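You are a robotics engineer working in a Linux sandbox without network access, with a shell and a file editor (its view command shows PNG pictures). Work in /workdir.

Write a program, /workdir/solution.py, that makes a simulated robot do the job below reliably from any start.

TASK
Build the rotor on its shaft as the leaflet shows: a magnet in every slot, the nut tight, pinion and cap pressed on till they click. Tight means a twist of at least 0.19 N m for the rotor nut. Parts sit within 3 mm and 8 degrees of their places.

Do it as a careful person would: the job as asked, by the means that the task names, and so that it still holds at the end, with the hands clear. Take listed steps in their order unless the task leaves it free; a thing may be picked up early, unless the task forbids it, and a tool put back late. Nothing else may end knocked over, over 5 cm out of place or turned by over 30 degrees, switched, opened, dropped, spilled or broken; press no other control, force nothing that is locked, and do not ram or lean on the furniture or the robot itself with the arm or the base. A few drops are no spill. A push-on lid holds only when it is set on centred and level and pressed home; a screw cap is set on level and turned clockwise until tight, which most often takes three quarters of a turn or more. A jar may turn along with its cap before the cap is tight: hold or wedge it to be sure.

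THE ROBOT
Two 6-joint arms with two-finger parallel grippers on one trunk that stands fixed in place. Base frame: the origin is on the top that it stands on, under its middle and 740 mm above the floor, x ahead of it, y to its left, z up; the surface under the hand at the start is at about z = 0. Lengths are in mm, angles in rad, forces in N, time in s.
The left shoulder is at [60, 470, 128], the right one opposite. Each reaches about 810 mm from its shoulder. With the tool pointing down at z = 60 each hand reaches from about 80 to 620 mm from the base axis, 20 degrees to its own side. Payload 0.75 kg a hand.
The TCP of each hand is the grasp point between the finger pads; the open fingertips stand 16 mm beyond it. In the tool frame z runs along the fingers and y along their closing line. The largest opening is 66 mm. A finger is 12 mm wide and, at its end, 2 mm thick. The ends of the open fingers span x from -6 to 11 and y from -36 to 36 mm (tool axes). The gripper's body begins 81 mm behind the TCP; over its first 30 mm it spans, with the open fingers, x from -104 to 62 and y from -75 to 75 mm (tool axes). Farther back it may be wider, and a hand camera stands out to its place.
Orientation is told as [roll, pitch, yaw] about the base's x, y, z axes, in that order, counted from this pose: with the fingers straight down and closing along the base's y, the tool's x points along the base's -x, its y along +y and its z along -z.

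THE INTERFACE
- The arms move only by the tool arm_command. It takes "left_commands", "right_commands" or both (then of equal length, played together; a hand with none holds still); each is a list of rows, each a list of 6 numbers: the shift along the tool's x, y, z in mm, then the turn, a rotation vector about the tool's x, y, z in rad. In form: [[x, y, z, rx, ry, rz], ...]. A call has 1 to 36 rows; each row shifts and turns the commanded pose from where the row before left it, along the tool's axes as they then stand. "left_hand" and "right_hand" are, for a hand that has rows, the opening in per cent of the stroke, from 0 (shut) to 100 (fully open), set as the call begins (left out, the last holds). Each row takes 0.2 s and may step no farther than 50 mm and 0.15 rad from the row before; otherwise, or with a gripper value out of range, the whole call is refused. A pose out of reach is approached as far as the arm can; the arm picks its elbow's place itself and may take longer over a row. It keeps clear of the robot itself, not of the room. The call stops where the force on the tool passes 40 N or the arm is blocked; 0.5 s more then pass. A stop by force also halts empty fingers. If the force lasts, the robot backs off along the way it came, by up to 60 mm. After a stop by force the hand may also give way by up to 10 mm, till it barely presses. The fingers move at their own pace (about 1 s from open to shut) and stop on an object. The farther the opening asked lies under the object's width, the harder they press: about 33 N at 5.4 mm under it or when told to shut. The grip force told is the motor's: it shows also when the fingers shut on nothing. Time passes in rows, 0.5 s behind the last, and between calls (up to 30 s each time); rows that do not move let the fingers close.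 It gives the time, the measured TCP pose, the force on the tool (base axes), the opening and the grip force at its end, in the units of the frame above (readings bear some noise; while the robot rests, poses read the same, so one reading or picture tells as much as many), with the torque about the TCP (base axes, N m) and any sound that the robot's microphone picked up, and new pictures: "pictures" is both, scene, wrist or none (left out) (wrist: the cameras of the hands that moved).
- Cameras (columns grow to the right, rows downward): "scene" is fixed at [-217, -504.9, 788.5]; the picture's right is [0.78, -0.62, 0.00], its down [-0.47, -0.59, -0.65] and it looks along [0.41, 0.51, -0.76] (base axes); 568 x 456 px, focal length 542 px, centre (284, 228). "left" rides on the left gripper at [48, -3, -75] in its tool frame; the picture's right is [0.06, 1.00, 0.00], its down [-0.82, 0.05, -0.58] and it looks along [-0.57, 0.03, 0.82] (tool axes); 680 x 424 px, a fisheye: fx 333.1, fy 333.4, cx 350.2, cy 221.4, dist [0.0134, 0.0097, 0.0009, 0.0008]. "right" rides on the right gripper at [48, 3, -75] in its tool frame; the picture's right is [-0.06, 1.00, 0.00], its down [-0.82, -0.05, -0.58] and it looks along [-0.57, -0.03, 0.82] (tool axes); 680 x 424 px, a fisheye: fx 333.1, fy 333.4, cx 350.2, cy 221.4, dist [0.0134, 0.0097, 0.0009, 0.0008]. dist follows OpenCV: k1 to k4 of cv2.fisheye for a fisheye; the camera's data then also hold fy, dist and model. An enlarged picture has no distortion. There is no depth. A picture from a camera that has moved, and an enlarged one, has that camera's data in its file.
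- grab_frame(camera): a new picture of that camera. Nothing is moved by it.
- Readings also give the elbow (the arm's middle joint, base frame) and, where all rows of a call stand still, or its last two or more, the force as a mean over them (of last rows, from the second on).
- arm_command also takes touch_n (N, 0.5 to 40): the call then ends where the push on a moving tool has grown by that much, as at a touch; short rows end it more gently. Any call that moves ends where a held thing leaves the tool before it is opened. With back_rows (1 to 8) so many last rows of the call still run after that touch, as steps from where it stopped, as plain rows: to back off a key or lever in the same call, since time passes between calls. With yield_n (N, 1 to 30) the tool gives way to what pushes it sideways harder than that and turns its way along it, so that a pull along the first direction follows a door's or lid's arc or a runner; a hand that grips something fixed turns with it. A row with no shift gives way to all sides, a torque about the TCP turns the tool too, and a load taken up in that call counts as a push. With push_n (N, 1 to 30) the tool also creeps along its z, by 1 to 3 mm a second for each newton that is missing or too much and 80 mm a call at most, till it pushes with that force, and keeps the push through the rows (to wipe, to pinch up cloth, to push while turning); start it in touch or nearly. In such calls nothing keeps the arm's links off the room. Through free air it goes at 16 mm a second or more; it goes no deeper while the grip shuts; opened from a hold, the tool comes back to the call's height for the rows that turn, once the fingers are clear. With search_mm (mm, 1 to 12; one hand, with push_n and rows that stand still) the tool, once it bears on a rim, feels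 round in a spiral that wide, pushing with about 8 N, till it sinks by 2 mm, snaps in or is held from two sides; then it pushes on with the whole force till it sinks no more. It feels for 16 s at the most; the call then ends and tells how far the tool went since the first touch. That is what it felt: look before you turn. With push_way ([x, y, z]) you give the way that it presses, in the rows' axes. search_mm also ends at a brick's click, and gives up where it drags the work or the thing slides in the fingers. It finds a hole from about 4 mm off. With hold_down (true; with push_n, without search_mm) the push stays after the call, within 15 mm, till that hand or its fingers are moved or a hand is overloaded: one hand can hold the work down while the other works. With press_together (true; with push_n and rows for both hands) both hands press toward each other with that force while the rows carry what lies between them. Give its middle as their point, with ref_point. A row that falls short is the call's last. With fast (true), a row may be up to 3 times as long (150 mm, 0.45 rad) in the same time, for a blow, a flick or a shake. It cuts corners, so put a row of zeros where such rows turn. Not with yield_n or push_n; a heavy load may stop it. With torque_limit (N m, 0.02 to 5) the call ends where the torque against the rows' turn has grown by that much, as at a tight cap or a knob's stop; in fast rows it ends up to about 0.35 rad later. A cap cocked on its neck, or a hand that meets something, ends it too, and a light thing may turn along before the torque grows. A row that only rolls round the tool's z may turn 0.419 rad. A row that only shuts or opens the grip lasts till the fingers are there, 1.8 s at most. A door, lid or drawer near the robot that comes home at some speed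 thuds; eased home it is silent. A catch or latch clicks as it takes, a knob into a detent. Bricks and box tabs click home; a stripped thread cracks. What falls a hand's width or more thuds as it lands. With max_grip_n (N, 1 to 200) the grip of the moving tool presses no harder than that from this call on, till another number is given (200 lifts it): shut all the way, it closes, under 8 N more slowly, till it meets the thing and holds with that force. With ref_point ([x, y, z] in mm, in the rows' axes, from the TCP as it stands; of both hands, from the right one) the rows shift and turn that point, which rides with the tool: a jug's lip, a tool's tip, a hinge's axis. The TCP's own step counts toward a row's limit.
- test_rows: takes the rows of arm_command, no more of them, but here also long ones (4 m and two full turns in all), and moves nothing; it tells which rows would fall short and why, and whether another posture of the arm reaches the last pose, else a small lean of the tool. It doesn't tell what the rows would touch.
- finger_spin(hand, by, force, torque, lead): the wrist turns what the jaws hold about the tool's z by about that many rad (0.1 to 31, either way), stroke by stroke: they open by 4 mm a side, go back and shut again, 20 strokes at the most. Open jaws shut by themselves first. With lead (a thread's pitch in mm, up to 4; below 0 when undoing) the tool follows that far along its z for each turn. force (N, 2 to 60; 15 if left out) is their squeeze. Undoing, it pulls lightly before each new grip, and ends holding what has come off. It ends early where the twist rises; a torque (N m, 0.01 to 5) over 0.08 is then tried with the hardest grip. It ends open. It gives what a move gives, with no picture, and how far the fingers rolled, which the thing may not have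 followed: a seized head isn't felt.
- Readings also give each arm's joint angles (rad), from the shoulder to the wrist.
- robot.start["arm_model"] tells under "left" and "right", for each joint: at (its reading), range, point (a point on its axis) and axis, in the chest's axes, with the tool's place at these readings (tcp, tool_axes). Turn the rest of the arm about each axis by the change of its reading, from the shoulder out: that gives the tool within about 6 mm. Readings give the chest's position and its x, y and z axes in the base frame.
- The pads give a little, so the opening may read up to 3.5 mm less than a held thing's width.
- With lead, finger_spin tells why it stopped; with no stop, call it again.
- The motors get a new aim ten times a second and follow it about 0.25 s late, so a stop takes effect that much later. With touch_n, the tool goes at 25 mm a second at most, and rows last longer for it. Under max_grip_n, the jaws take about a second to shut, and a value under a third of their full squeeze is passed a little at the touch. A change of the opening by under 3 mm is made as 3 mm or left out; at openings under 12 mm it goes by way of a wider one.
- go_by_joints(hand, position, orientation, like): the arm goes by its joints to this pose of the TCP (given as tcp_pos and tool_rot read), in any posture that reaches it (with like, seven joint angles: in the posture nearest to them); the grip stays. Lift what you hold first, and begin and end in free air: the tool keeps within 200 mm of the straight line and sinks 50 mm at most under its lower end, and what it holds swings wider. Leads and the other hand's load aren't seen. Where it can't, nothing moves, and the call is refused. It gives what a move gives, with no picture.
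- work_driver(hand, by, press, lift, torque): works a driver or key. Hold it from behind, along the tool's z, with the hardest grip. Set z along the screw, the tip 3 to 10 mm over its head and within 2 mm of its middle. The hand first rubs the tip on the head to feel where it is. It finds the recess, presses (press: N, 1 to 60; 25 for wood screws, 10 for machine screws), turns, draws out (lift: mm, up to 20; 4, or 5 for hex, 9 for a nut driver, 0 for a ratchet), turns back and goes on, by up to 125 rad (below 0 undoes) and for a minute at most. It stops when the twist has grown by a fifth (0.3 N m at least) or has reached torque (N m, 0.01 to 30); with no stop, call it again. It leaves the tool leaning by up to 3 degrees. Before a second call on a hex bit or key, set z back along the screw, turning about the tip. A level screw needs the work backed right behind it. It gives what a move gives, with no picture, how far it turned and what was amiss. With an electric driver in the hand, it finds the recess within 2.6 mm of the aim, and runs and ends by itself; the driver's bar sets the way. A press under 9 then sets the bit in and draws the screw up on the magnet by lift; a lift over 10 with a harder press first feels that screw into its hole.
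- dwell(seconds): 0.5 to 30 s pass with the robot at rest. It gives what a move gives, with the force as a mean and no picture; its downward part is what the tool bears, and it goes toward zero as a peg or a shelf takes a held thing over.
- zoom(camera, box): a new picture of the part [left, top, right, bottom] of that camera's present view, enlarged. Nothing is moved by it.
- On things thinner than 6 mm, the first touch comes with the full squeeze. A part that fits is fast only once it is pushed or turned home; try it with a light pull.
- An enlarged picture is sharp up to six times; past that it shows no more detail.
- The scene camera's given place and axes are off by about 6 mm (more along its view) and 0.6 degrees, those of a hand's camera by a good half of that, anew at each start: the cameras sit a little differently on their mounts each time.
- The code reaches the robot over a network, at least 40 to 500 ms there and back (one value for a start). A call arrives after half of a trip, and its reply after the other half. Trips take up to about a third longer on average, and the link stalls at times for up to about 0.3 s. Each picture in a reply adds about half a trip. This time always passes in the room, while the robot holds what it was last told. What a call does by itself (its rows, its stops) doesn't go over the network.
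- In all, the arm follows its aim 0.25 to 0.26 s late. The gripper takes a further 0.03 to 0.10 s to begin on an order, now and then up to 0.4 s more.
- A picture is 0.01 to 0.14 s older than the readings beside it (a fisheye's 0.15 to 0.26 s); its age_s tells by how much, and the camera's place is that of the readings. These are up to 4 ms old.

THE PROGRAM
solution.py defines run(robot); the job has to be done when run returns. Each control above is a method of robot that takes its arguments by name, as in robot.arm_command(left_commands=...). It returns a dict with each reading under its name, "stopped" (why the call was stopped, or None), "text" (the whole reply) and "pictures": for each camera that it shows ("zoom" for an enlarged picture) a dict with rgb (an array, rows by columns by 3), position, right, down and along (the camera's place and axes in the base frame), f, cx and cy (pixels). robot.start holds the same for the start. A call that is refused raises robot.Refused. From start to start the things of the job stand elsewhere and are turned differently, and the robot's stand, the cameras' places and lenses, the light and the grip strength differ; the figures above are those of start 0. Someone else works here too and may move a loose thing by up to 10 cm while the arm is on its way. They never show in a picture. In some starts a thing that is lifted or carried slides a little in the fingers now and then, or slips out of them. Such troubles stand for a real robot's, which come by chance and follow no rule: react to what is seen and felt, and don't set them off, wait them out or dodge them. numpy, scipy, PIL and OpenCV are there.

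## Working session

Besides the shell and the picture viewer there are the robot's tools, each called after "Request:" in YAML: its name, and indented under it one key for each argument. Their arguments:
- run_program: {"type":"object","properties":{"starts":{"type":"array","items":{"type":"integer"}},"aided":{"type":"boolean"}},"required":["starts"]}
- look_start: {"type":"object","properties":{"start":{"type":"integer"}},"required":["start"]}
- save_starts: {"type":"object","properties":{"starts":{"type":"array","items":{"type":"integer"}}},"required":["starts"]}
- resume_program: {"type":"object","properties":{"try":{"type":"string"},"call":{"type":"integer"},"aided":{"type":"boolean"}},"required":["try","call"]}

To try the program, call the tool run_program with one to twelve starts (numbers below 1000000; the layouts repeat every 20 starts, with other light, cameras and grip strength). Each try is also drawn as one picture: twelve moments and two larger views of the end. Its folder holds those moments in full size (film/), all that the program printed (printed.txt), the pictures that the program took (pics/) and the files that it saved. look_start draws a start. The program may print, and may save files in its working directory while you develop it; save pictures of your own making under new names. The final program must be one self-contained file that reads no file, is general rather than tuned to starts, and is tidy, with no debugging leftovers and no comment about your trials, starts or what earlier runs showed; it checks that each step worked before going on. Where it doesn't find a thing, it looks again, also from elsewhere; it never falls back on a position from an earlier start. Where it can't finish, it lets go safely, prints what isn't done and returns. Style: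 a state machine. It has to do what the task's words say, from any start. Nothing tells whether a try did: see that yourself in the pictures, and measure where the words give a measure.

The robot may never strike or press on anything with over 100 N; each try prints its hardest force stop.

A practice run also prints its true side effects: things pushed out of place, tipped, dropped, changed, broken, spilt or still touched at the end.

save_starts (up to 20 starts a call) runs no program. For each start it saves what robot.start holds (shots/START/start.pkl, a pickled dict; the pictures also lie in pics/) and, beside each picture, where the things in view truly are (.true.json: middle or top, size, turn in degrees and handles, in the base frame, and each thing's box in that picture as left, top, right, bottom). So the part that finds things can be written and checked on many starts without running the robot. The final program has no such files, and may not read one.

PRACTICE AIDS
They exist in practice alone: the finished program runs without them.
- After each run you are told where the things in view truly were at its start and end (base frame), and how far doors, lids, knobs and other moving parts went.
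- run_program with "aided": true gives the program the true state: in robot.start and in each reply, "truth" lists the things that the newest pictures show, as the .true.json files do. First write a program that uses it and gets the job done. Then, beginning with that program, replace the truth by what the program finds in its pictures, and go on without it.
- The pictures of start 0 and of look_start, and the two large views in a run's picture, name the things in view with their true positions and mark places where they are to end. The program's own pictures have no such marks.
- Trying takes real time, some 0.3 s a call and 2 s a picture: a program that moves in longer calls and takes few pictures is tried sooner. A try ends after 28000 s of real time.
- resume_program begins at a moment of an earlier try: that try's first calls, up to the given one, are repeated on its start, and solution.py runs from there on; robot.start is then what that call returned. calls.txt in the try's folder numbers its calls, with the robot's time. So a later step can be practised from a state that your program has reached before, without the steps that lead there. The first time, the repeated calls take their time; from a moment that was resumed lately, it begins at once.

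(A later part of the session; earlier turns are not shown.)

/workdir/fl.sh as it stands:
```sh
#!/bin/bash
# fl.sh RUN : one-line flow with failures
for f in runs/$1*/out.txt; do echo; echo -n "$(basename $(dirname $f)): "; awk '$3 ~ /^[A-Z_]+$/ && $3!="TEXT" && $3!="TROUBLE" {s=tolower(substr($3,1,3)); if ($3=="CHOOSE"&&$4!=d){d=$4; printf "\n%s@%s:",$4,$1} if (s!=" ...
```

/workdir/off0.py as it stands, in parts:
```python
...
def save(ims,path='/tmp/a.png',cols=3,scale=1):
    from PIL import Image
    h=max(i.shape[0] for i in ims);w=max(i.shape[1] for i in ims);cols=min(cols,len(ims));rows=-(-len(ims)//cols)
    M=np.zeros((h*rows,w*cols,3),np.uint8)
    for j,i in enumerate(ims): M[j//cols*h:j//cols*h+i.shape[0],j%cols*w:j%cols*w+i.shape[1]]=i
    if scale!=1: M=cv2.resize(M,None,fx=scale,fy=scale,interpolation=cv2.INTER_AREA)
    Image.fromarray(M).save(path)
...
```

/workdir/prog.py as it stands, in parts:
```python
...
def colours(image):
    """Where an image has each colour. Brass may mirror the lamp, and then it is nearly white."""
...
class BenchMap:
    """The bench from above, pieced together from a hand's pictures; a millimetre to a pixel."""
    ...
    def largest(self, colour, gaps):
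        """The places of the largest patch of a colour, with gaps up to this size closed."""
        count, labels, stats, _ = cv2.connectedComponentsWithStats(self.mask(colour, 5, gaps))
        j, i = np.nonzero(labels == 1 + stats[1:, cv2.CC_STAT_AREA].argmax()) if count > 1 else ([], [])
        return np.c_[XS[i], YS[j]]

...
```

Request:
run_program:
  starts: [83,84,85,86,87,88,89,90,91,92,94,95]

```text
start 83: the program ran to its end; ended at 2209 s after 999 calls; force stops 0; side effects: none; picture: runs/044_start83/film.png
truly, at the start (base frame, mm): brass end ring middle [45.0, 106.0, 4.0], turned -130.0 degrees; brass end ring middle [18.0, 242.0, 4.0], turned 160.0 degrees; slotted rotor core middle [183.0, 148.0, 10.0], turned -176.0 degrees; slotted rotor core middle [201.0, 276.0, 10.0], turned -129.0 degrees; rotor magnet middle [23.0, -92.0, 16.0], turned -93.0 degrees; rotor magnet middle [21.0, -128.0, 16.0], turned -93.0 degrees; rotor magnet middle [19.0, -163.0, 16.0], turned -93.0 degrees; rotor magnet middle [17.0, -199.0, 16.0], turned -93.0 degrees; rotor magnet middle [15.0, -235.0, 16.0], turned -93.0 degrees; rotor magnet middle [13.0, -271.0, 16.0], turned -93.0 degrees; rotor magnet middle [89.0, -95.0, 16.0], turned -93.0 degrees; rotor magnet middle [87.0, -131.0, 16.0], turned -93.0 degrees; rotor magnet middle [85.0, -167.0, 16.0], turned -93.0 degrees; rotor magnet middle [83.0, -203.0, 16.0], turned -93.0 degrees; rotor magnet middle [81.0, -239.0, 16.0], turned -93.0 degrees; rotor magnet middle [79.0, -275.0, 16.0], turned -93.0 degrees
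truly, at the end (base frame, mm): brass end ring middle [200.0, 40.0, 50.0], turned 178.0 degrees; brass end ring middle [200.0, 40.0, 98.0], turned 175.0 degrees; slotted rotor core middle [200.0, 40.0, 64.0], turned 179.0 degrees; slotted rotor core middle [200.0, 39.0, 84.0], turned 173.0 degrees; pinion bearing middle [283.0, 287.0, 5.0], turned -80.0 degrees; rotor nut middle [239.0, 79.0, 11.0], turned 172.0 degrees; sun pinion middle [172.0, -149.0, 30.0], turned -89.0 degrees; retaining cap middle [240.0, -231.0, 8.0], turned -86.0 degrees; pinion block middle [172.0, -149.0, 10.0], turned -89.0 degrees; magnet comb middle [51.0, -183.0, 6.0], turned -93.0 degrees; rotor shaft middle [200.0, 40.0, 63.0], turned 179.0 degrees
Not done (no nut is to be found): nut, pinion, bearing, cap

start 84: the program ran to its end; ended at 1674 s after 864 calls; force stops 0; side effects: none; picture: runs/044_start84/film.png
truly, at the start (base frame, mm): brass end ring middle [99.0, 107.0, 4.0], turned -178.0 degrees; brass end ring middle [61.0, 265.0, 4.0], turned 163.0 degrees; slotted rotor core middle [198.0, 203.0, 10.0], turned -167.0 degrees; slotted rotor core middle [178.0, 294.0, 10.0], turned -173.0 degrees; rotor magnet middle [113.0, -47.0, 16.0], turned -97.0 degrees; rotor magnet middle [108.0, -83.0, 16.0], turned -97.0 degrees; rotor magnet middle [104.0, -119.0, 16.0], turned -97.0 degrees; rotor magnet middle [100.0, -154.0, 16.0], turned -97.0 degrees; rotor magnet middle [96.0, -190.0, 16.0], turned -97.0 degrees; rotor magnet middle [91.0, -226.0, 16.0], turned -97.0 degrees; rotor magnet middle [178.0, -55.0, 16.0], turned -97.0 degrees; rotor magnet middle [174.0, -91.0, 16.0], turned -97.0 degrees; rotor magnet middle [170.0, -126.0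, 16.0], turned -97.0 degrees; rotor magnet middle [165.0, -162.0, 16.0], turned -97.0 degrees; rotor magnet middle [161.0, -198.0, 16.0], turned -97.0 degrees; rotor magnet middle [157.0, -234.0, 16.0], turned -97.0 degrees
truly, at the end (base frame, mm): brass end ring middle [200.0, 40.0, 50.0], turned 180.0 degrees; brass end ring middle [200.0, 40.0, 98.0], turned 178.0 degrees; slotted rotor core middle [200.0, 40.0, 64.0], turned 177.0 degrees; slotted rotor core middle [200.0, 40.0, 84.0], turned 177.0 degrees; pinion bearing middle [332.0, 79.0, 11.0], turned -120.0 degrees; rotor nut middle [200.0, 40.0, 107.0], turned -24.0 degrees; sun pinion middle [200.0, 40.0, 124.0], turned -150.0 degrees; retaining cap middle [253.0, -188.0, 8.0], turned -104.0 degrees; magnet comb middle [135.0, -141.0, 6.0], turned -97.0 degrees; pinion block middle [269.0, -120.0, 10.0], turned -82.0 degrees; leaflet middle [435.0, 45.0, 133.0], turned -97.0 degrees
Not done (no bearing is to be found): bearing, cap

start 85: the program ran to its end; ended at 1264 s after 537 calls; force stops 0; side effects: none; picture: runs/044_start85/film.png
truly, at the start (base frame, mm): brass end ring middle [59.0, 198.0, 4.0], turned -136.0 degrees; brass end ring middle [75.0, 321.0, 4.0], turned 138.0 degrees; slotted rotor core middle [69.0, 96.0, 10.0], turned 167.0 degrees; slotted rotor core middle [186.0, 289.0, 10.0], turned -136.0 degrees; rotor magnet middle [93.0, -107.0, 16.0], turned -84.0 degrees; rotor magnet middle [97.0, -143.0, 16.0], turned -84.0 degrees; rotor magnet middle [101.0, -178.0, 16.0], turned -84.0 degrees; rotor magnet middle [105.0, -214.0, 16.0], turned -84.0 degrees; rotor magnet middle [109.0, -250.0, 16.0], turned -84.0 degrees; rotor magnet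 middle [113.0, -286.0, 16.0], turned -84.0 degrees; rotor magnet middle [158.0, -100.0, 16.0], turned -84.0 degrees; rotor magnet middle [162.0, -135.0, 16.0], turned -84.0 degrees; rotor magnet middle [166.0, -171.0, 16.0], turned -84.0 degrees; rotor magnet middle [170.0, -207.0, 16.0], turned -84.0 degrees; rotor magnet middle [174.0, -243.0, 16.0], turned -84.0 degrees; rotor magnet middle [178.0, -279.0, 16.0], turned -84.0 degrees
truly, at the end (base frame, mm): brass end ring middle [59.0, 198.0, 4.0], turned -136.0 degrees; brass end ring middle [200.0, 40.0, 50.0], turned -180.0 degrees; slotted rotor core middle [199.0, 40.0, 64.0], turned -178.0 degrees; slotted rotor core middle [200.0, 40.0, 84.0], turned -179.0 degrees; rotor magnet middle [199.0, 61.0, 84.0], turned -88.0 degrees; rotor magnet middle [218.0, 51.0, 84.0], turned 31.0 degrees; rotor magnet middle [182.0, 29.0, 84.0], turned -149.0 degrees; pinion bearing middle [169.0, 154.0, 5.0], turned -95.0 degrees; rotor nut middle [259.0, 139.0, 5.0], turned -70.0 degrees; sun pinion middle [252.0, -64.0, 30.0], turned -79.0 degrees; retaining cap middle [326.0, -137.0, 8.0], turned -73.0 degrees; magnet comb middle [135.0, -193.0, 6.0], turned -84.0 degrees; rotor shaft middle [200.0, 40.0, 63.0], turned -180.0 degrees; pinion block middle [252.0, -64.0, 10.0], turned -79.0 degrees; leaflet middle [483.0, 79.0, 133.0], turned -81.0 degrees
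Not done (no magnet is to be found): magnet, ring, nut, pinion, bearing, cap

start 86: the program ran to its end; ended at 1284 s after 672 calls; force stops 0; side effects: none; picture: runs/044_start86/film.png
truly, at the start (base frame, mm): brass end ring middle [58.0, 150.0, 4.0], turned -149.0 degrees; brass end ring middle [63.0, 311.0, 4.0], turned 140.0 degrees; slotted rotor core middle [103.0, 63.0, 10.0], turned 168.0 degrees; slotted rotor core middle [193.0, 181.0, 10.0], turned -134.0 degrees; rotor magnet middle [23.0, -97.0, 16.0], turned -86.0 degrees; rotor magnet middle [26.0, -133.0, 16.0], turned -86.0 degrees; rotor magnet middle [28.0, -169.0, 16.0], turned -86.0 degrees; rotor magnet middle [30.0, -205.0, 16.0], turned -86.0 degrees; rotor magnet middle [33.0, -241.0, 16.0], turned -86.0 degrees; rotor magnet middle [35.0, -277.0, 16.0], turned -86.0 degrees; rotor magnet middle [89.0, -93.0, 16.0], turned -86.0 degrees; rotor magnet middle [92.0, -129.0, 16.0], turned -86.0 degrees; rotor magnet middle [94.0, -165.0, 16.0], turned -86.0 degrees; rotor magnet middle [96.0, -201.0, 16.0], turned -86.0 degrees; rotor magnet middle [99.0, -237.0, 16.0], turned -86.0 degrees; rotor magnet middle [101.0, -272.0, 16.0], turned -86.0 degrees
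truly, at the end (base frame, mm): brass end ring middle [200.0, 40.0, 98.0], turned 179.0 degrees; brass end ring middle [200.0, 40.0, 50.0], turned 178.0 degrees; slotted rotor core middle [200.0, 40.0, 84.0], turned 179.0 degrees; slotted rotor core middle [200.0, 40.0, 64.0], turned 177.0 degrees; pinion bearing middle [200.0, 40.0, 133.0], turned -11.0 degrees; rotor nut middle [200.0, 40.0, 107.0], turned -83.0 degrees; sun pinion middle [200.0, 40.0, 124.0], turned -180.0 degrees; retaining cap middle [200.0, 40.0, 145.0], turned 133.0 degrees; magnet comb middle [62.0, -185.0, 6.0], turned -86.0 degrees; pinion block middle [264.0, -93.0, 10.0], turned -99.0 degrees; rotor shaft middle [200.0, 40.0, 63.0], turned 179.0 degrees

start 87: the program ran to its end; ended at 1159 s after 536 calls; force stops 1, the hardest at 40 N; side effects: none; picture: runs/044_start87/film.png
truly, at the start (base frame, mm): brass end ring middle [22.0, 117.0, 4.0], turned -172.0 degrees; brass end ring middle [33.0, 268.0, 4.0], turned 166.0 degrees; slotted rotor core middle [150.0, 156.0, 10.0], turned -173.0 degrees; slotted rotor core middle [176.0, 288.0, 10.0], turned -165.0 degrees; rotor magnet middle [21.0, -125.0, 16.0], turned -79.0 degrees; rotor magnet middle [28.0, -161.0, 16.0], turned -79.0 degrees; rotor magnet middle [35.0, -196.0, 16.0], turned -79.0 degrees; rotor magnet middle [41.0, -231.0, 16.0], turned -79.0 degrees; rotor magnet middle [48.0, -267.0, 16.0], turned -79.0 degrees; rotor magnet middle [55.0, -302.0, 16.0], turned -79.0 degrees; rotor magnet middle [86.0, -113.0, 16.0], turned -79.0 degrees; rotor magnet middle [93.0, -148.0, 16.0], turned -79.0 degrees; rotor magnet middle [99.0, -184.0, 16.0], turned -79.0 degrees; rotor magnet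 middle [106.0, -219.0, 16.0], turned -79.0 degrees; rotor magnet middle [113.0, -254.0, 16.0], turned -79.0 degrees; rotor magnet middle [120.0, -290.0, 16.0], turned -79.0 degrees
truly, at the end (base frame, mm): brass end ring middle [150.0, -10.0, 50.0], turned -180.0 degrees; brass end ring middle [33.0, 268.0, 4.0], turned 166.0 degrees; slotted rotor core middle [150.0, -10.0, 64.0], turned 178.0 degrees; slotted rotor core middle [150.0, -10.0, 84.0], turned 179.0 degrees; rotor magnet middle [-46.0, -184.0, 10.0], turned -91.0 degrees; rotor magnet middle [169.0, 0.0, 84.0], turned 29.0 degrees; rotor magnet middle [168.0, -21.0, 84.0], turned -31.0 degrees; rotor magnet middle [151.0, 7.0, 100.0], turned -83.0 degrees; rotor magnet middle [132.0, -20.0, 84.0], turned -149.0 degrees; pinion bearing middle [290.0, 189.0, 5.0], turned -66.0 degrees; rotor nut middle [114.0, 64.0, 5.0], turned -69.0 degrees; sun pinion middle [207.0, -116.0, 30.0], turned -111.0 degrees; retaining cap middle [188.0, -250.0, 8.0], turned -91.0 degrees; magnet comb middle [70.0, -207.0, 6.0], turned -79.0 degrees; pinion block middle [207.0, -116.0, 10.0], turned -111.0 degrees; leaflet middle [442.0, -82.0, 133.0], turned -105.0 degrees
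Not done (no magnet is to be found): magnet, magnet, ring, nut, pinion, bearing, cap

start 88: the program ran to its end; ended at 843 s after 478 calls; force stops 0; side effects: none; picture: runs/044_start88/film.png
truly, at the start (base frame, mm): brass end ring middle [32.0, 192.0, 4.0], turned -151.0 degrees; brass end ring middle [49.0, 297.0, 4.0], turned 171.0 degrees; slotted rotor core middle [163.0, 184.0, 10.0], turned 168.0 degrees; slotted rotor core middle [191.0, 302.0, 10.0], turned -163.0 degrees; rotor magnet middle [58.0, -85.0, 16.0], turned -87.0 degrees; rotor magnet middle [60.0, -121.0, 16.0], turned -87.0 degrees; rotor magnet middle [61.0, -157.0, 16.0], turned -87.0 degrees; rotor magnet middle [63.0, -193.0, 16.0], turned -87.0 degrees; rotor magnet middle [64.0, -229.0, 16.0], turned -87.0 degrees; rotor magnet middle [66.0, -265.0, 16.0], turned -87.0 degrees; rotor magnet middle [124.0, -82.0, 16.0], turned -87.0 degrees; rotor magnet middle [126.0, -118.0, 16.0], turned -87.0 degrees; rotor magnet middle [127.0, -154.0, 16.0], turned -87.0 degrees; rotor magnet middle [129.0, -190.0, 16.0], turned -87.0 degrees; rotor magnet middle [130.0, -226.0, 16.0], turned -87.0 degrees; rotor magnet middle [132.0, -262.0, 16.0], turned -87.0 degrees
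truly, at the end (base frame, mm): brass end ring middle [201.0, 40.0, 50.0], turned -178.0 degrees; brass end ring middle [49.0, 297.0, 4.0], turned 171.0 degrees; slotted rotor core middle [201.0, 40.0, 64.0], turned 179.0 degrees; slotted rotor core middle [200.0, 40.0, 84.0], turned -179.0 degrees; rotor magnet middle [201.0, 61.0, 64.0], turned -91.0 degrees; rotor magnet middle [219.0, 51.0, 64.0], turned 29.0 degrees; rotor magnet middle [267.0, -3.0, 3.0], turned 9.0 degrees; rotor magnet middle [219.0, 29.0, 64.0], turned -30.0 degrees; rotor magnet middle [200.0, 19.0, 64.0], turned -91.0 degrees; rotor magnet middle [182.0, 30.0, 64.0], turned -151.0 degrees; rotor magnet middle [124.0, -83.0, 16.0], turned -88.0 degrees; rotor magnet middle [125.0, -119.0, 16.0], turned -88.0 degrees; rotor magnet middle [126.0, -154.0, 16.0], turned -87.0 degrees; rotor magnet middle [193.0, 23.0, 97.0], turned -90.0 degrees; rotor magnet middle [183.0, 29.0, 84.0], turned -147.0 degrees; rotor magnet middle [182.0, 51.0, 64.0], turned -31.0 degrees
Not done (the magnet does not enter): magnet, magnet, magnet, magnet, magnet, ring, nut, pinion, bearing, cap

start 89: the program ran to its end; ended at 655 s after 333 calls; force stops 0; side effects: none; picture: runs/044_start89/film.png
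truly, at the start (base frame, mm): brass end ring middle [22.0, 118.0, 4.0], turned -126.0 degrees; brass end ring middle [81.0, 235.0, 4.0], turned -179.0 degrees; slotted rotor core middle [195.0, 187.0, 10.0], turned 143.0 degrees; slotted rotor core middle [229.0, 328.0, 10.0], turned -164.0 degrees; rotor magnet middle [109.0, -111.0, 16.0], turned -112.0 degrees; rotor magnet middle [96.0, -145.0, 16.0], turned -112.0 degrees; rotor magnet middle [82.0, -178.0, 16.0], turned -112.0 degrees; rotor magnet middle [69.0, -211.0, 16.0], turned -112.0 degrees; rotor magnet middle [55.0, -245.0, 16.0], turned -112.0 degrees; rotor magnet middle [42.0, -278.0, 16.0], turned -112.0 degrees; rotor magnet middle [170.0, -136.0, 16.0], turned -112.0 degrees; rotor magnet middle [157.0, -169.0, 16.0], turned -112.0 degrees; rotor magnet middle [144.0, -203.0, 16.0], turned -112.0 degrees; rotor magnet middle [130.0, -236.0, 16.0], turned -112.0 degrees; rotor magnet middle [117.0, -269.0, 16.0], turned -112.0 degrees; rotor magnet middle [103.0, -303.0, 16.0], turned -112.0 degrees
truly, at the end (base frame, mm): brass end ring middle [22.0, 118.0, 4.0], turned -126.0 degrees; brass end ring middle [200.0, 41.0, 50.0], turned -173.0 degrees; slotted rotor core middle [194.0, 184.0, 10.0], turned 142.0 degrees; slotted rotor core middle [200.0, 41.0, 64.0], turned -173.0 degrees; rotor magnet middle [111.0, -111.0, 16.0], turned -112.0 degrees; rotor magnet middle [97.0, -145.0, 16.0], turned -112.0 degrees; rotor magnet middle [82.0, -170.0, 22.0], turned -110.0 degrees; rotor magnet middle [219.0, 33.0, 77.0], turned -23.0 degrees; rotor magnet middle [202.0, 19.0, 64.0], turned -83.0 degrees; rotor magnet middle [183.0, 28.0, 64.0], turned -144.0 degrees; rotor magnet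 middle [172.0, -136.0, 16.0], turned -112.0 degrees; rotor magnet middle [158.0, -170.0, 16.0], turned -112.0 degrees; rotor magnet middle [145.0, -203.0, 16.0], turned -112.0 degrees; rotor magnet middle [131.0, -236.0, 16.0], turned -112.0 degrees; rotor magnet middle [117.0, -270.0, 16.0], turned -112.0 degrees; rotor magnet middle [104.0, -303.0, 16.0], turned -112.0 degrees
Not done (the magnet does not enter): magnet, magnet, magnet, magnet, core, magnet, magnet, magnet, magnet, magnet, magnet, ring, nut, pinion, bearing, cap

start 90: the program ran to its end; ended at 1382 s after 631 calls; force stops 0; side effects: none; picture: runs/044_start90/film.png
truly, at the start (base frame, mm): brass end ring middle [30.0, 148.0, 4.0], turned -164.0 degrees; brass end ring middle [69.0, 320.0, 4.0], turned 118.0 degrees; slotted rotor core middle [191.0, 166.0, 10.0], turned 133.0 degrees; slotted rotor core middle [192.0, 299.0, 10.0], turned -158.0 degrees; rotor magnet middle [35.0, -100.0, 16.0], turned -86.0 degrees; rotor magnet middle [37.0, -136.0, 16.0], turned -86.0 degrees; rotor magnet middle [40.0, -171.0, 16.0], turned -86.0 degrees; rotor magnet middle [42.0, -207.0, 16.0], turned -86.0 degrees; rotor magnet middle [44.0, -243.0, 16.0], turned -86.0 degrees; rotor magnet middle [47.0, -279.0, 16.0], turned -86.0 degrees; rotor magnet middle [101.0, -95.0, 16.0], turned -86.0 degrees; rotor magnet middle [103.0, -131.0, 16.0], turned -86.0 degrees; rotor magnet middle [105.0, -167.0, 16.0], turned -86.0 degrees; rotor magnet middle [108.0, -203.0, 16.0], turned -86.0 degrees; rotor magnet middle [110.0, -239.0, 16.0], turned -86.0 degrees; rotor magnet middle [113.0, -275.0, 16.0], turned -86.0 degrees
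truly, at the end (base frame, mm): brass end ring middle [200.0, 41.0, 50.0], turned 180.0 degrees; brass end ring middle [69.0, 320.0, 4.0], turned 118.0 degrees; slotted rotor core middle [200.0, 40.0, 64.0], turned -180.0 degrees; slotted rotor core middle [200.0, 40.0, 84.0], turned 180.0 degrees; rotor magnet middle [200.0, 62.0, 84.0], turned 90.0 degrees; rotor magnet middle [94.0, -91.0, 15.0], turned 54.0 degrees; rotor magnet middle [218.0, 50.0, 84.0], turned 30.0 degrees; rotor magnet middle [218.0, 29.0, 84.0], turned -31.0 degrees; rotor magnet middle [200.0, 19.0, 84.0], turned -90.0 degrees; rotor magnet middle [182.0, 29.0, 84.0], turned -149.0 degrees; pinion bearing middle [303.0, 231.0, 5.0], turned -122.0 degrees; rotor nut middle [307.0, 110.0, 5.0], turned -121.0 degrees; sun pinion middle [278.0, -18.0, 30.0], turned -101.0 degrees; retaining cap middle [325.0, -127.0, 8.0], turned -52.0 degrees; magnet comb middle [74.0, -187.0, 6.0], turned -86.0 degrees; leaflet middle [482.0, 115.0, 133.0], turned -95.0 degrees
Not done (no magnet is to be found): magnet, ring, nut, pinion, bearing, cap

start 91: the program ran to its end; ended at 1139 s after 566 calls; force stops 0; side effects: none; picture: runs/044_start91/film.png
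truly, at the start (base frame, mm): brass end ring middle [42.0, 151.0, 4.0], turned -131.0 degrees; brass end ring middle [102.0, 290.0, 4.0], turned 132.0 degrees; slotted rotor core middle [181.0, 187.0, 10.0], turned 170.0 degrees; slotted rotor core middle [227.0, 340.0, 10.0], turned 172.0 degrees; rotor magnet middle [74.0, -94.0, 16.0], turned -99.0 degrees; rotor magnet middle [68.0, -130.0, 16.0], turned -99.0 degrees; rotor magnet middle [63.0, -166.0, 16.0], turned -99.0 degrees; rotor magnet middle [57.0, -201.0, 16.0], turned -99.0 degrees; rotor magnet middle [52.0, -237.0, 16.0], turned -99.0 degrees; rotor magnet middle [46.0, -272.0, 16.0], turned -99.0 degrees; rotor magnet middle [139.0, -104.0, 16.0], turned -99.0 degrees; rotor magnet middle [133.0, -140.0, 16.0], turned -99.0 degrees; rotor magnet middle [128.0, -176.0, 16.0], turned -99.0 degrees; rotor magnet middle [123.0, -211.0, 16.0], turned -99.0 degrees; rotor magnet middle [117.0, -247.0, 16.0], turned -99.0 degrees; rotor magnet middle [112.0, -282.0, 16.0], turned -99.0 degrees
truly, at the end (base frame, mm): brass end ring middle [42.0, 151.0, 4.0], turned -131.0 degrees; brass end ring middle [200.0, 40.0, 50.0], turned -180.0 degrees; slotted rotor core middle [201.0, 40.0, 84.0], turned -179.0 degrees; slotted rotor core middle [200.0, 40.0, 64.0], turned -179.0 degrees; rotor magnet middle [218.0, 50.0, 84.0], turned 33.0 degrees; rotor magnet middle [80.0, -226.0, 15.0], turned 174.0 degrees; rotor magnet middle [235.0, -5.0, 9.0], turned 90.0 degrees; rotor magnet middle [201.0, 19.0, 84.0], turned -87.0 degrees; rotor magnet middle [182.0, 29.0, 84.0], turned -147.0 degrees; pinion bearing middle [307.0, 259.0, 5.0], turned -113.0 degrees; rotor nut middle [292.0, 109.0, 5.0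], turned -71.0 degrees; sun pinion middle [269.0, -109.0, 30.0], turned -102.0 degrees; retaining cap middle [206.0, -110.0, 8.0], turned -72.0 degrees; magnet comb middle [93.0, -189.0, 6.0], turned -99.0 degrees; pinion block middle [269.0, -109.0, 10.0], turned -102.0 degrees; rotor shaft middle [200.0, 40.0, 63.0], turned -180.0 degrees
Not done (no magnet is to be found): magnet, magnet, ring, nut, pinion, bearing, cap

start 92: the program ran to its end; ended at 1581 s after 740 calls; force stops 0; side effects: none; picture: runs/044_start92/film.png
truly, at the start (base frame, mm): brass end ring middle [25.0, 187.0, 4.0], turned -143.0 degrees; brass end ring middle [117.0, 228.0, 4.0], turned -173.0 degrees; slotted rotor core middle [202.0, 158.0, 10.0], turned 162.0 degrees; slotted rotor core middle [259.0, 329.0, 10.0], turned -168.0 degrees; rotor magnet middle [109.0, -117.0, 16.0], turned -117.0 degrees; rotor magnet middle [93.0, -150.0, 16.0], turned -117.0 degrees; rotor magnet middle [76.0, -182.0, 16.0], turned -117.0 degrees; rotor magnet middle [60.0, -214.0, 16.0], turned -117.0 degrees; rotor magnet middle [43.0, -246.0, 16.0], turned -117.0 degrees; rotor magnet middle [27.0, -278.0, 16.0], turned -117.0 degrees; rotor magnet middle [168.0, -148.0, 16.0], turned -117.0 degrees; rotor magnet middle [151.0, -180.0, 16.0], turned -117.0 degrees; rotor magnet middle [135.0, -212.0, 16.0], turned -117.0 degrees; rotor magnet middle [119.0, -244.0, 16.0], turned -117.0 degrees; rotor magnet middle [102.0, -276.0, 16.0], turned -117.0 degrees; rotor magnet middle [86.0, -308.0, 16.0], turned -117.0 degrees
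truly, at the end (base frame, mm): brass end ring middle [200.0, 40.0, 98.0], turned 179.0 degrees; brass end ring middle [200.0, 40.0, 50.0], turned 178.0 degrees; slotted rotor core middle [200.0, 40.0, 84.0], turned 178.0 degrees; slotted rotor core middle [200.0, 40.0, 64.0], turned 177.0 degrees; pinion bearing middle [200.0, 40.0, 133.0], turned 100.0 degrees; rotor nut middle [200.0, 40.0, 107.0], turned 155.0 degrees; sun pinion middle [200.0, 40.0, 124.0], turned 180.0 degrees; retaining cap middle [200.0, 40.0, 147.0], turned -76.0 degrees; magnet comb middle [97.0, -213.0, 6.0], turned -117.0 degrees; pinion block middle [247.0, -116.0, 10.0], turned -88.0 degrees

start 94: the program ran to its end; ended at 1501 s after 786 calls; force stops 0; side effects: none; picture: runs/044_start94/film.png
truly, at the start (base frame, mm): brass end ring middle [104.0, 97.0, 4.0], turned -141.0 degrees; brass end ring middle [77.0, 239.0, 4.0], turned 156.0 degrees; slotted rotor core middle [201.0, 90.0, 10.0], turned 156.0 degrees; slotted rotor core middle [198.0, 263.0, 10.0], turned -161.0 degrees; rotor magnet middle [0.0, -150.0, 16.0], turned -71.0 degrees; rotor magnet middle [12.0, -184.0, 16.0], turned -71.0 degrees; rotor magnet middle [24.0, -218.0, 16.0], turned -71.0 degrees; rotor magnet middle [36.0, -252.0, 16.0], turned -71.0 degrees; rotor magnet middle [48.0, -286.0, 16.0], turned -71.0 degrees; rotor magnet middle [60.0, -320.0, 16.0], turned -71.0 degrees; rotor magnet middle [62.0, -128.0, 16.0], turned -71.0 degrees; rotor magnet middle [74.0, -162.0, 16.0], turned -71.0 degrees; rotor magnet middle [86.0, -196.0, 16.0], turned -71.0 degrees; rotor magnet middle [98.0, -230.0, 16.0], turned -71.0 degrees; rotor magnet middle [110.0,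 -264.0, 16.0], turned -71.0 degrees; rotor magnet middle [122.0, -298.0, 16.0], turned -71.0 degrees
truly, at the end (base frame, mm): brass end ring middle [200.0, -10.0, 98.0], turned 178.0 degrees; brass end ring middle [200.0, -10.0, 50.0], turned 178.0 degrees; slotted rotor core middle [200.0, -10.0, 64.0], turned 176.0 degrees; slotted rotor core middle [200.0, -10.0, 84.0], turned 177.0 degrees; pinion bearing middle [200.0, -10.0, 133.0], turned -90.0 degrees; rotor nut middle [200.0, -10.0, 107.0], turned 155.0 degrees; sun pinion middle [200.0, -10.0, 124.0], turned 180.0 degrees; retaining cap middle [355.0, 78.0, 9.0], turned -154.0 degrees; pinion block middle [224.0, -164.0, 10.0], turned -123.0 degrees; magnet comb middle [61.0, -224.0, 6.0], turned -71.0 degrees; leaflet middle [490.0, -171.0, 133.0], turned -77.0 degrees
Not done (no cap is to be found): cap

start 95: the program ran to its end; ended at 2343 s after 1074 calls; force stops 0; side effects: none; picture: runs/044_start95/film.png
truly, at the start (base frame, mm): brass end ring middle [82.0, 194.0, 4.0], turned -162.0 degrees; brass end ring middle [145.0, 320.0, 4.0], turned 125.0 degrees; slotted rotor core middle [75.0, 84.0, 10.0], turned 172.0 degrees; slotted rotor core middle [191.0, 194.0, 10.0], turned -129.0 degrees; rotor magnet middle [119.0, -109.0, 16.0], turned -88.0 degrees; rotor magnet middle [120.0, -145.0, 16.0], turned -88.0 degrees; rotor magnet middle [122.0, -181.0, 16.0], turned -88.0 degrees; rotor magnet middle [123.0, -217.0, 16.0], turned -88.0 degrees; rotor magnet middle [125.0, -253.0, 16.0], turned -88.0 degrees; rotor magnet middle [126.0, -289.0, 16.0], turned -88.0 degrees; rotor magnet middle [185.0, -106.0, 16.0], turned -88.0 degrees; rotor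 magnet middle [186.0, -142.0, 16.0], turned -88.0 degrees; rotor magnet middle [188.0, -178.0, 16.0], turned -88.0 degrees; rotor magnet middle [189.0, -214.0, 16.0], turned -88.0 degrees; rotor magnet middle [191.0, -250.0, 16.0], turned -88.0 degrees; rotor magnet middle [192.0, -286.0, 16.0], turned -88.0 degrees
truly, at the end (base frame, mm): brass end ring middle [200.0, 40.0, 98.0], turned 179.0 degrees; brass end ring middle [200.0, 40.0, 50.0], turned 178.0 degrees; slotted rotor core middle [200.0, 40.0, 84.0], turned 178.0 degrees; slotted rotor core middle [200.0, 40.0, 64.0], turned 178.0 degrees; pinion bearing middle [200.0, 40.0, 133.0], turned -69.0 degrees; rotor nut middle [200.0, 40.0, 107.0], turned -141.0 degrees; sun pinion middle [200.0, 40.0, 124.0], turned 138.0 degrees; retaining cap middle [322.0, 32.0, 8.0], turned 101.0 degrees; magnet comb middle [156.0, -199.0, 6.0], turned -87.0 degrees; pinion block middle [277.0, -73.0, 10.0], turned -97.0 degrees
Not done (no cap is to be found): cap
```

```bash
cd /workdir; for f in runs/044*/out.txt; do echo -n "$(echo $f | cut -c15-16): "; grep INJECT $f | awk '{printf "%s %s%s%s%s; ", $1,$6,$7,$8,$9}'; echo; done; ./fl.sh 044_start8[3-7] | cut -c1-2200
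```

```text
83: 115 [260.8,-371.3,146.1]; 556 [258.1,-288.7,160.7]; 878 [238.7,68.8,151.4]; 
84: 131 [197.6,27.2,152.4]; 421 [192.3,73.1,163.5]; 749 [205.6,13.1,184.0]; 
85: 195 [93.5,-108.2,161.2]; 
86: 144 [193.5,-150.2,165.2]; 382 [244.3,-298.0,161.6]; 463 [218.7,37.5,151.6]; 
87: 160 [87.6,-171.0,160.8]; 273 [146.4,-20.4,158.9]; 
88: 155 [212.8,32.3,158.7]; 289 [209.2,13.7,164.4]; 
89: 146 [212.6,30.9,128.2]; 
90: 201 [93.7,-60.8,158.2]; 354 [115.8,-97.2,163.7]; 
91: 132 [80.0,-211.5,158.4]; 351 [172.6,-52.1,157.2]; 
92: 121 [57.4,-215.8,159.2]; 315 [201.0,-6.7,158.8]; 645 [252.6,144.7,180.0]; 
94: 142 [86.7,-167.9,165.1]; 281 [90.2,-215.7,163.7]; 681 [198.5,8.9,192.4]; 
95: 366 [253.0,-237.6,162.4]; 584 [236.3,-66.8,164.7]; 956 [223.8,28.6,183.9]; 

044_start83:  pre fin pic car ent low ins;2@82: sur fet91[F025 q0.41][F026 q0.27] fet94[F027 q0.34] sta[F030 q0.28] fin pic car inj <the right arm was stopped> rec sur fet128 sta sta[F037 q0.35] fin pic car ent low ins;3@172: sur fet180[F047 q0.26][F048 q0.17] fet182 fet182[F049 q0.28] sta[F052 q0.36] fin pic car ent ent low ins;4@230: sur fet238 fet238[F066 q0.36] sta[F069 q0.33] fin pic car ent ent low ins;5@280: sur fet288[F081 q0.47] sta[F084 q0.40] fin pic car ent low ins;6@317: sur fet325[F094 q0.38] sta[F097 q0.36] fin pic car ent low ins;7@364: sur fet373[F111 q0.35] sta[F114 q0.33] fin pic car ent low ins;8@406: fin pic <the fingers missed the core> rec sur fin pic car ent low ins;9@442: sur fet451[F132 q0.30] sta[F135 q0.40] fin pic car ent low ins;10@483: sur fet491[F145 q0.35] sta[F148 q0.40] fin pic car ent low ins;11@524: sur fet532[F160 q0.28][F161 q0.25] fet534[F162 q0.39] sta[F165 q0.35] fin pic car inj <the right arm was stopped> rec sur fin pic car ent low ins;12@594: fin[F181 q0.42] sur fet604[F182 q0.41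] sta[F185 q0.44] fin pic car ent low ins;13@636: sur fet644[F195 q0.28][F196 q0.25] fet647[F197 q0.38][F198 q0.36] fet650[F199 q0.32][F200 q0.38] fet653[F201 q0.41][F202 q0.39] fet655[F203 q0.41][F204 q0.39] sur sur fet674[F205 q0.27][F206 q0.25] fet677[F207 q0.42][F208 q0.41] sur sur sur fet705[F209 q0.38][F210 q0.36] fet707[F211 q0.43][F212 q0.51] fet709[F213 q0.38][F214 q0.41] fet711[F215 q0.43][F216 q0.33] sur sur fet730[F217 q0.28] sta[F220 q0.38] fin pic car ent low ins;14@765: sur fet775[F230 q0.31][F231 q0.34] fet777[F232 q0.43][F233 q0.40] sur fet787[F234 q0.49][F235 q0.51] sur fet798[F236 q0.25][F237 q0.30] fet801[F238 q0.38][F239 q0.33] fet803[F240 q0.41][F241 q0.39] sur fin[F242 q0.41] fin[F243 q0.42] fin[F244 q0.47] fin[F245 q0.45] fin[F246 q0.22] fin pic car ent low ins;16@868: fin pic car inj <the left arm was stopped> rec sur sur sur fin <there is no way to a pose> rec sur fin <the right arm was stopped> rec sur fin <there is no way to a pose> rec sur fin <the right arm was stopped> rec sur fin <there is no way to a pose> rec sur fin pic car[F267 q0.66][F268 q0.65][F269 q0.28][F270 q0.65][F271 q0.31][F272 q0.34] <the nut does 
044_start84:  pre fin pic car ent low ins;1@67: fin pic car ent car ent low ins;3@123: fin pic car inj <the right arm was stopped> rec ins[F044 q0.44][F045 q0.52][F047 q0.31][F048 q0.48][F050 q0.25][F051 q0.48][F053 q0.44][F054 q0.69][F056 q0.31][F057 q0.26] <the magnet is not on its seat> rec sur fin pic car ent low ins;14@364: sur fet373[F149 q0.38][F150 q0.38] fet375[F151 q0.46][F152 q0.40] sur fet385 sta sta[F156 q0.35] fin pic car inj <the left arm was stopped> rec ins[F161 q0.00][F162 q0.45][F164 q0.44][F165 q0.35][F167 q0.40][F168 q0.42][F170 q0.38][F171 q0.56][F173 q0.48][F174 q0.25] <the magnet is not on its seat> rec sur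 fet446 fet446[F175 q0.48][F176 q0.41] sur fin[F177 q0.47] fin[F178 q0.49] fin[F179 q0.48] fin[F180 q0.47] fin[F181 q0.50] fin[F182 q0.50] fin[F183 q0.49] fin[F184 q0.48] fin[F185 q0.48] fin[F186 q0.49] fin[F187 q0.50] fin[F188 q0.47] sur fin[F189 q0.48] fin[F190 q0.47] fin[F191 q0.47] fin[F192 q0.49] fin[F193 q0.48] fin[F194 q0.44] fin[F195 q0.45] fin[F196 q0.47] fin[F197 q0.48] fin[F198 q0.45] fin[F199 q0.47] fin[F200 q0.61] sur fin[F201 q0.44] fin[F202 q0.42] fin[F203 q0.47] fin[F204 q0.49] fin[F205 q0.48] fin[F206 q0.43] fin[F207 q0.48] fin[F208 q0.51] fin[F209 q0.50] fin[F210 q0.49] fin[F211 q0.45] fin[F212 q0.47] sur fet554[F213 q0.48] sta[F216 q0.34] fin pic car ent low ins;16@605: fin pic car ent low scr scr scr scr scr scr tig ins;17@679: fin pic car ent car ent low ins pre ins pre ins;18@741: fin pic car inj <the left arm was stopped> rec ins[F269 q0.19][F270 q0.19][F271 q0.19][F272 q0.20][F273 q0.16][F274 q0.19][F275 q0.15][F276 q0.10][F277 q0.18] <the bearing is not on its seat> rec sur fin[F278 q0.06] fin[F279 q0.06] fin[F280 q0.09] fin[F281 q0.06] fin[F282 q0.28] sur fin[F283 q0.32] sur fin[F284 q0.10] fin[F285 q0.06] fin[F286 q0.11] fin[F287 q0.09] sur fin[F288 q0.05] sur sur sur sur sur <no bearing is to be found> giv fin;
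044_start85:  pre fin pic car ent[F016 q1.00] low ins;7@181: fin pic car inj <the right arm was stopped> rec sur fin pic car ent low ins;12@318: fin pic car ent ent low ins;13@344: fin pic car ent ent low ins;14@368: sur fet378[F129 q0.38][F130 q0.39] fet380[F131 q0.00][F132 q0.00] fet382[F133 q0.43][F134 q0.40] sur fet392[F135 q0.41][F136 q0.38] sur fet404[F137 q0.42][F138 q0.42] sur fin[F139 q0.42] fin[F140 q0.43] fin[F141 q0.39] fin[F142 q0.47] fin[F143 q0.48] fin[F144 q0.61] fin[F145 q0.57] fin[F146 q0.41] fin[F147 q0.50] fin[F148 q0.45] fin[F149 q0.44] fin[F150 q0.47] sur fin[F151 q0.42] fin[F152 q0.48] fin[F153 q0.44] fin[F154 q0.44] fin[F155 q0.44] fin[F156 q0.57] fin[F157 q0.60] fin[F158 q0.43] fin[F159 q0.44] fin[F160 q0.61] fin[F161 q0.61] fin[F162 q0.57] sur fin[F163 q0.42] fin[F164 q0.44] fin[F165 q0.39] fin[F166 q0.43] fin[F167 q0.49] fin[F168 q0.67] fin[F169 q0.49] fin[F170 q0.43] fin[F171 q0.43] fin[F172 q0.43] fin[F173 q0.48] fin[F174 q0.57] sur fet518[F175 q0.43][F176 q0.38] fet520[F177 q0.42][F178 q0.40] fet522[F179 q0.44][F180 q0.40] sur sur <no magnet is to be found> giv fin;
044_start86:  pre fin pic car ent low ins;3@116: fin pic car ent ent low ins;4@135: fin pic car inj <the right arm was stopped> rec sur fin pic car ent low ins;5@173: fin pic car ent low ins[F062 q0.21][F063 q0.22];6@192: fin pic car ent low ins[F075 q0.27][F076 q0.39];14@352: sur fet361[F134 q0.39] sta[F137 q0.34] fin pic car inj <the right arm was stopped> rec sur fet395[F141 q0.30] sta[F144 q0.32] fin pic car ent low ins;16@456: fin pic car inj <the left arm was stopped> rec ins[F167 q0.26][F168 q0.21][F169 q0.19][F170 q0.15][F171 q0.15][F172 q0.19][F173 q0.14][F174 q0.12][F175 q0.16] <the nut is not on its seat> rec sur fin pic car ent car ent low scr scr scr scr scr scr tig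 ins;17@566: fin pic car ent low ins pre ins pre ins;18@606: fin pic car ent low ins pre ins pre ins;19@642: fin pic car ent low ins pre ins;20@670: fin;
044_start87:  pre fin pic car ent low ins;5@151: fin pic car inj <the right arm was stopped> rec sur fin pic car ent low ins;6@189: fin pic car ent low ins[F072 q0.00][F073 q0.32];10@266: fin pic car inj <the right arm was stopped> rec ins[F102 q0.37][F103 q0.40][F105 q0.00][F106 q0.41][F108 q0.38][F109 q0.42][F111 q0.44][F112 q0.58][F114 q0.21][F115 q0.26] <the magnet is not on its seat> rec sur fin pic car ent low ins;13@363: sur fet371[F140 q0.42][F142 q0.74] sta[F143 q0.32][F144 q0.74] sur fet394[F145 q0.00][F146 q0.07] fet397[F147 q0.33] sta[F150 q0.30] fin pic car ent low ins[F161 q0.00][F162 q0.26][F164 q0.00][F165 q0.23][F167 q0.35][F168 q0.27][F170 q0.00][F171 q0.28][F173 q0.33][F174 q0.38] <the magnet is not on its seat> rec sur fet454 <the right arm was stopped> rec sur fet465[F175 q0.41][F176 q0.47] fet467[F177 q0.40][F178 q0.41] sur fet477[F179 q0.38][F180 q0.44] sur sur fin[F181 q0.51] fin[F182 q0.52] fin[F183 q0.51] fin[F184 q0.39] fin[F185 q0.35] fin[F186 q0.64] fin[F187 q0.34] fin[F188 q0.33] fin[F189 q0.38] fin[F190 q0.58] fin[F191 q0.42] fin[F192 q0.66] fet520[F193 q0.45][F194 q0.49] sur sur <no magnet is to be found> giv fin;
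```

```bash
cd /workdir && cat > fl2.sh <<'E'
#!/bin/bash
# fl2.sh RUN : very compact flow
./fl.sh $1 | sed -E 's/\[F[0-9]+ q[0-9.]+\]/!/g; s/!+/!/g; s/(fin! ){3,}/fin!* /g; s/[0-9]+@[0-9]+: fin pic car (ent |car )*low ins!?( pre ins)*;//g; s/<the (right|left) arm was stopped>/<stop>/g; s/(scr )+/scr /g' | cut -c1-${W:-900}
E
chmod +x fl2.sh; ./fl2.sh 044_start8[89]; ./fl2.sh 044_start9; W=3000 ./fl2.sh 044_start83 | cut -c1080-; python3 - <<'E'
import cv2,glob
from off0 import save
ims=[cv2.imread(f)[...,::-1][:600] for f in sorted(glob.glob('runs/044_start83/m/map*'))[1:2]+sorted(glob.glob('runs/044_start83/m/map*'))[4:6]]
save(ims,'/tmp/a.png',3)
E
```

```text
044_start88:  pre! fin pic car ent low ins;5@147: fin pic car inj <stop> rec ins! <the magnet is not on its seat> rec sur fin pic car ent low ins;10@280: fin pic car inj <stop> rec ins! <the magnet is not on its seat> rec sur fin pic car ent ent ent! ent ent ent ent ent ent ent ent ent ent ent ent ent ent ent ent <the magnet does not enter> giv put fin;
044_start89:  pre fin pic car ent low ins;1@63: fin pic car <stop> rec sur fin pic car ent low ins;4@138: fin pic car inj <stop> rec ins! <the magnet is not on its seat> rec sur fin pic car ent ent ent ent ent ent ent ent ent ent ent ent ent! ent ent ent ent ent ent <the magnet does not enter> giv put fin;

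044_start90:  pre! fin pic car ent low ins;7@193: fin pic car inj <stop> rec sur fin pic car ent low ins;13@347: fin pic car inj <stop> rec sur fet366 fet367! fet369! sur fet379! fet382 sur fet391! sur fin!* fet426 sta sta! fin pic car ent low ins;14@474: sur fin!* sur fin!* sur fet550! fet552! fet554! sur fin!* sur fet597! sur sur fet616! sur sur <no magnet is to be found> giv fin;
044_start91:  pre fin pic car ent low ins;3@124: fin pic car inj <stop> rec sur fin! fin pic car ent low ins;12@344: fin pic car inj <stop> rec sur fin pic car ent ent low ins;13@390: sur fet399! fet401! fet404! fet407! sur fet417! fet419! fet422! sur fet433! sur fin!* fet468! fet470! sur fet480! fin!* sur fet514! fin!* sur fet549! sur fet560! sur <no magnet is to be found> giv fin;
044_start92:  pre fin pic car ent low ins;3@112: fin pic car inj <stop> rec sur fin pic car ent low ins;9@259: fin pic car ent <the magnet is not in the fingers> rec ins;11@304: fin pic car inj <stop> rec sur fin pic car ent low ins;13@375: sur fet383! sta sta! fin pic car ent low ins;14@437: sur fet446! sta! fin pic car ent low ins;16@502: fin pic car ent low scr tig ins;18@622: fin pic <the fingers missed the bearing> rec sur fin pic car inj <stop> rec sur fin!* fin pic car ent low ins pre ins;20@738: fin;
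044_start94:  pre fin pic car ent low ins;1@69: fin pic car ent! low ins;4@134: fin pic car inj <stop> rec sur fin pic car ent low ins;10@273: fin pic car inj <stop> rec sur fin pic car ent low ins;13@353: sur fet361! sta! fin pic car ent low ins;14@402: sur fet411! fet414! sur sur fet433! sta! fin pic car ent low ins;15@465: fin pic <the fingers missed the ring> rec sur fin pic car ent low ins;16@501: fin pic car ent low scr tig ins;19@671: fin pic car inj <stop> rec ins <the cap is not on its seat> rec sur fin rec sur fin!* fin rec sur fin! sur fin! fin rec sur fin!* fin rec sur fin! fin rec sur fin! sur sur <no cap is to be found> giv fin;
044_start95:  pre fin pic car ent low ins;2@93: sur fet102! sta! fin pic car ent low ins;3@145: sur fet153! sta! fin pic car ent low ins;4@190: sur fin!* fet223! sta! fin pic car ent low ins;5@257: sur fet265! sta! fin pic car <stop> rec sur fin! fin pic car ent low ins;7@332: fin! sur fet343! sta! fin pic car inj <stop> rec sur fet378 sta sta! fin pic car ent low ins;9@458: sur fet467! sta! fin pic car ent low ins;10@506: sur fet514! sta! fin pic car ent low ins;11@549: sur fet557! sta! fin pic car inj <stop> rec sur fet596! sta! fin pic car ent low ins;12@628: sur fet636! sta! fin pic car ent low ins;13@670: sur fet678! sta! fin pic car ent low ins;14@718: sur fet727! sta! fin pic car ent low ins;15@763: fin pic <stop> rec sur fin pic car ent low ins;16@808: fin pic car ent low scr tig ins;19@946: fin pic car inj <stop> rec ins <the cap is not on its seat> rec sur fin!* fin <there is n

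ur fin <stop> rec sur fin <there is no way to a pose> rec sur fin <stop> rec sur fin <there is no way to a pose> rec sur fin pic car! <the nut does not show in the fingers> rec car! <the nut does not show in the fingers> rec car! <the nut does not show in the fingers> rec put fin! fin <stop> rec sur <no nut is to be found> giv fin;
```

View /tmp/a.png

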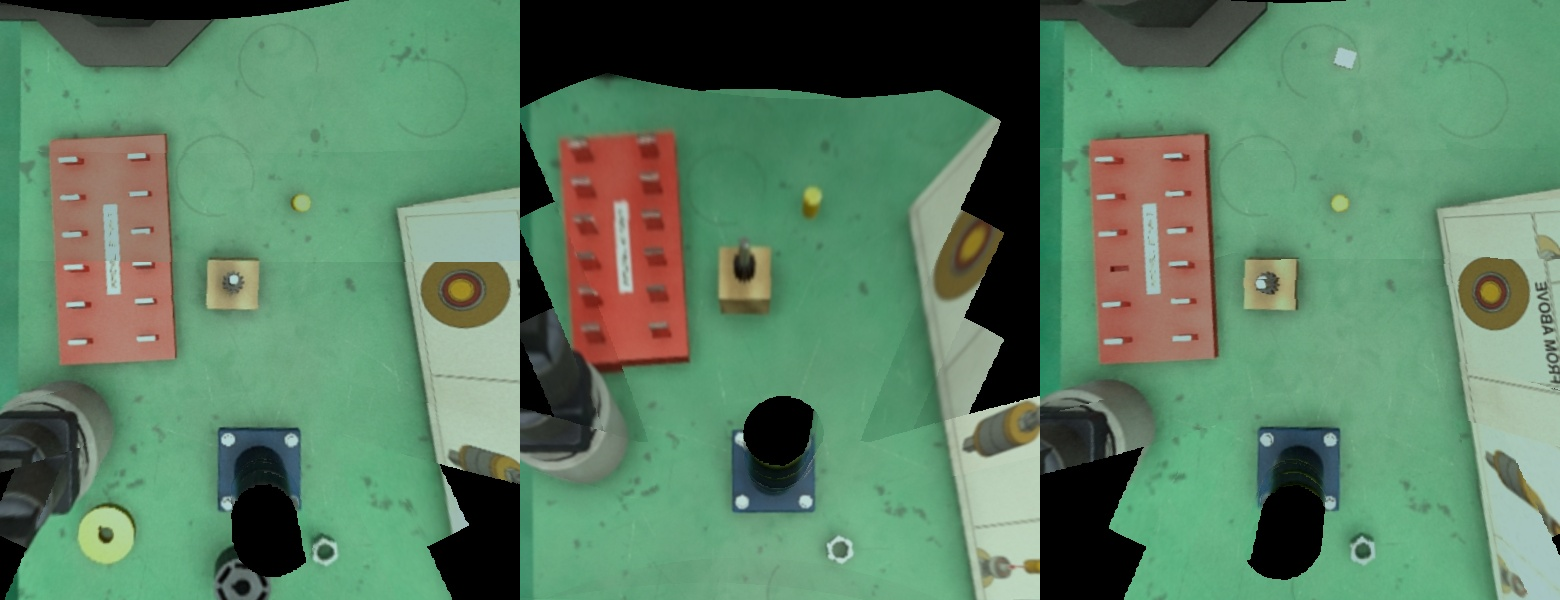

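```bash
cd /workdir && cat > /tmp/t.py <<'E'
from rec import *
for d in sorted(glob.glob('runs/0[34][489]_start*')):
    fs=sorted(glob.glob(d+'/m/map*.jpg'))
    if len(fs)<2: continue
    im=cv2.imread(fs[1])[...,::-1].astype(np.float32)[:430]
    r,g,b=im.transpose(2,0,1)+1
    m=((r>1.25*g)&(b>0.75*g)&(r>90)).astype(np.uint8)
    m=cv2.erode(m,np.ones((5,5)))>0
    full=cv2.imread(fs[1])[...,::-1].astype(np.float32)
    B=BenchMap.__new__(BenchMap); B.image=full; B.seen=full.sum(2)>12; B.colours=colours(full)
    print(d[5:].replace('start',''),m.sum(),np.percentile((r/g)[m],[3,25,50]).round(2),np.percentile((b/g)[m],[3,50]).round(2),len(B.largest('red',15)),end=' | ')
E
python3 - < /tmp/t.py
```

```text
034_34 19659 [1.53 1.62 1.68] [0.83 0.88] 18843 | 034_35 20044 [1.58 1.7  1.8 ] [0.83 0.87] 21998 | 034_36 20767 [1.82 1.92 1.98] [0.85 0.88] 24141 | 034_37 20100 [1.8  1.89 1.96] [0.83 0.86] 25447 | 034_38 19993 [1.85 1.93 1.97] [0.84 0.87] 25568 | 034_39 20213 [1.87 1.98 2.03] [0.84 0.87] 24159 | 038_60 20721 [1.85 1.94 2.02] [0.84 0.87] 24433 | 038_61 20189 [1.86 1.96 2.03] [0.84 0.87] 24561 | 038_62 20079 [1.6  1.75 1.86] [0.84 0.88] 23378 | 038_63 20773 [1.93 2.09 2.23] [0.84 0.88] 24559 | 038_64 20723 [1.9  2.03 2.1 ] [0.86 0.89] 25131 | 038_65 20030 [1.54 1.61 1.65] [0.86 0.88] 17489 | 038_66 20813 [1.88 1.99 2.04] [0.84 0.87] 24453 | 038_67 19893 [1.81 1.89 1.93] [0.84 0.87] 25505 | 038_68 20579 [1.91 2.02 2.08] [0.84 0.88] 25290 | 038_69 19295 [1.42 1.53 1.63] [0.85 0.88] 11327 | 038_70 20672 [1.76 1.85 1.91] [0.84 0.87] 23918 | 038_73 19586 [1.64 1.72 1.78] [0.84 0.87] 25126 | 039_71 20363 [1.7  1.81 1.87] [0.84 0.87] 24018 | 039_72 19922 [1.7  1.85 1.93] [0.83 0.86] 25222 | 039_74 19959 [1.81 1.89 1.95] [0.85 0.88] 25605 | 039_75 20195 [1.54 1.64 1.71] [0.85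 0.88] 20862 | 039_76 20013 [1.58 1.69 1.77] [0.84 0.87] 22016 | 039_77 20414 [1.76 1.87 1.98] [0.82 0.86] 25087 | 039_78 19487 [1.57 1.66 1.72] [0.84 0.88] 22480 | 039_79 19873 [1.58 1.67 1.73] [0.85 0.88] 20872 | 039_80 21006 [1.98 2.11 2.17] [0.83 0.86] 24460 | 039_81 20071 [1.94 2.04 2.1 ] [0.83 0.87] 25518 | 039_82 19716 [1.44 1.56 1.64] [0.85 0.88] 14126 | 039_93 20028 [1.75 1.85 1.91] [0.85 0.88] 25511 | 044_83 16187 [1.28 1.36 1.43] [0.83 0.87] 2771 | 044_84 20257 [1.75 1.83 1.87] [0.84 0.87] 24166 | 044_85 20765 [1.94 2.05 2.11] [0.85 0.89] 24499 | 044_86 20595 [2.14 2.26 2.35] [0.82 0.86] 26335 | 044_87 19988 [1.72 1.81 1.88] [0.83 0.87] 24337 | 044_88 20180 [1.65 1.72 1.77] [0.84 0.87] 23612 | 044_89 20003 [1.68 1.77 1.81] [0.85 0.88] 24995 | 044_90 20703 [1.79 1.87 1.93] [0.83 0.87] 23884 | 044_91 20665 [1.87 1.97 2.04] [0.83 0.87] 24406 | 044_92 19803 [1.72 1.9  2.02] [0.83 0.87] 25552 | 044_94 20273 [1.92 2.02 2.07] [0.84 0.87] 25820 | 044_95 19654 [1.43 1.54 1.6 ] [0.85 0.88] 11307 | 
```

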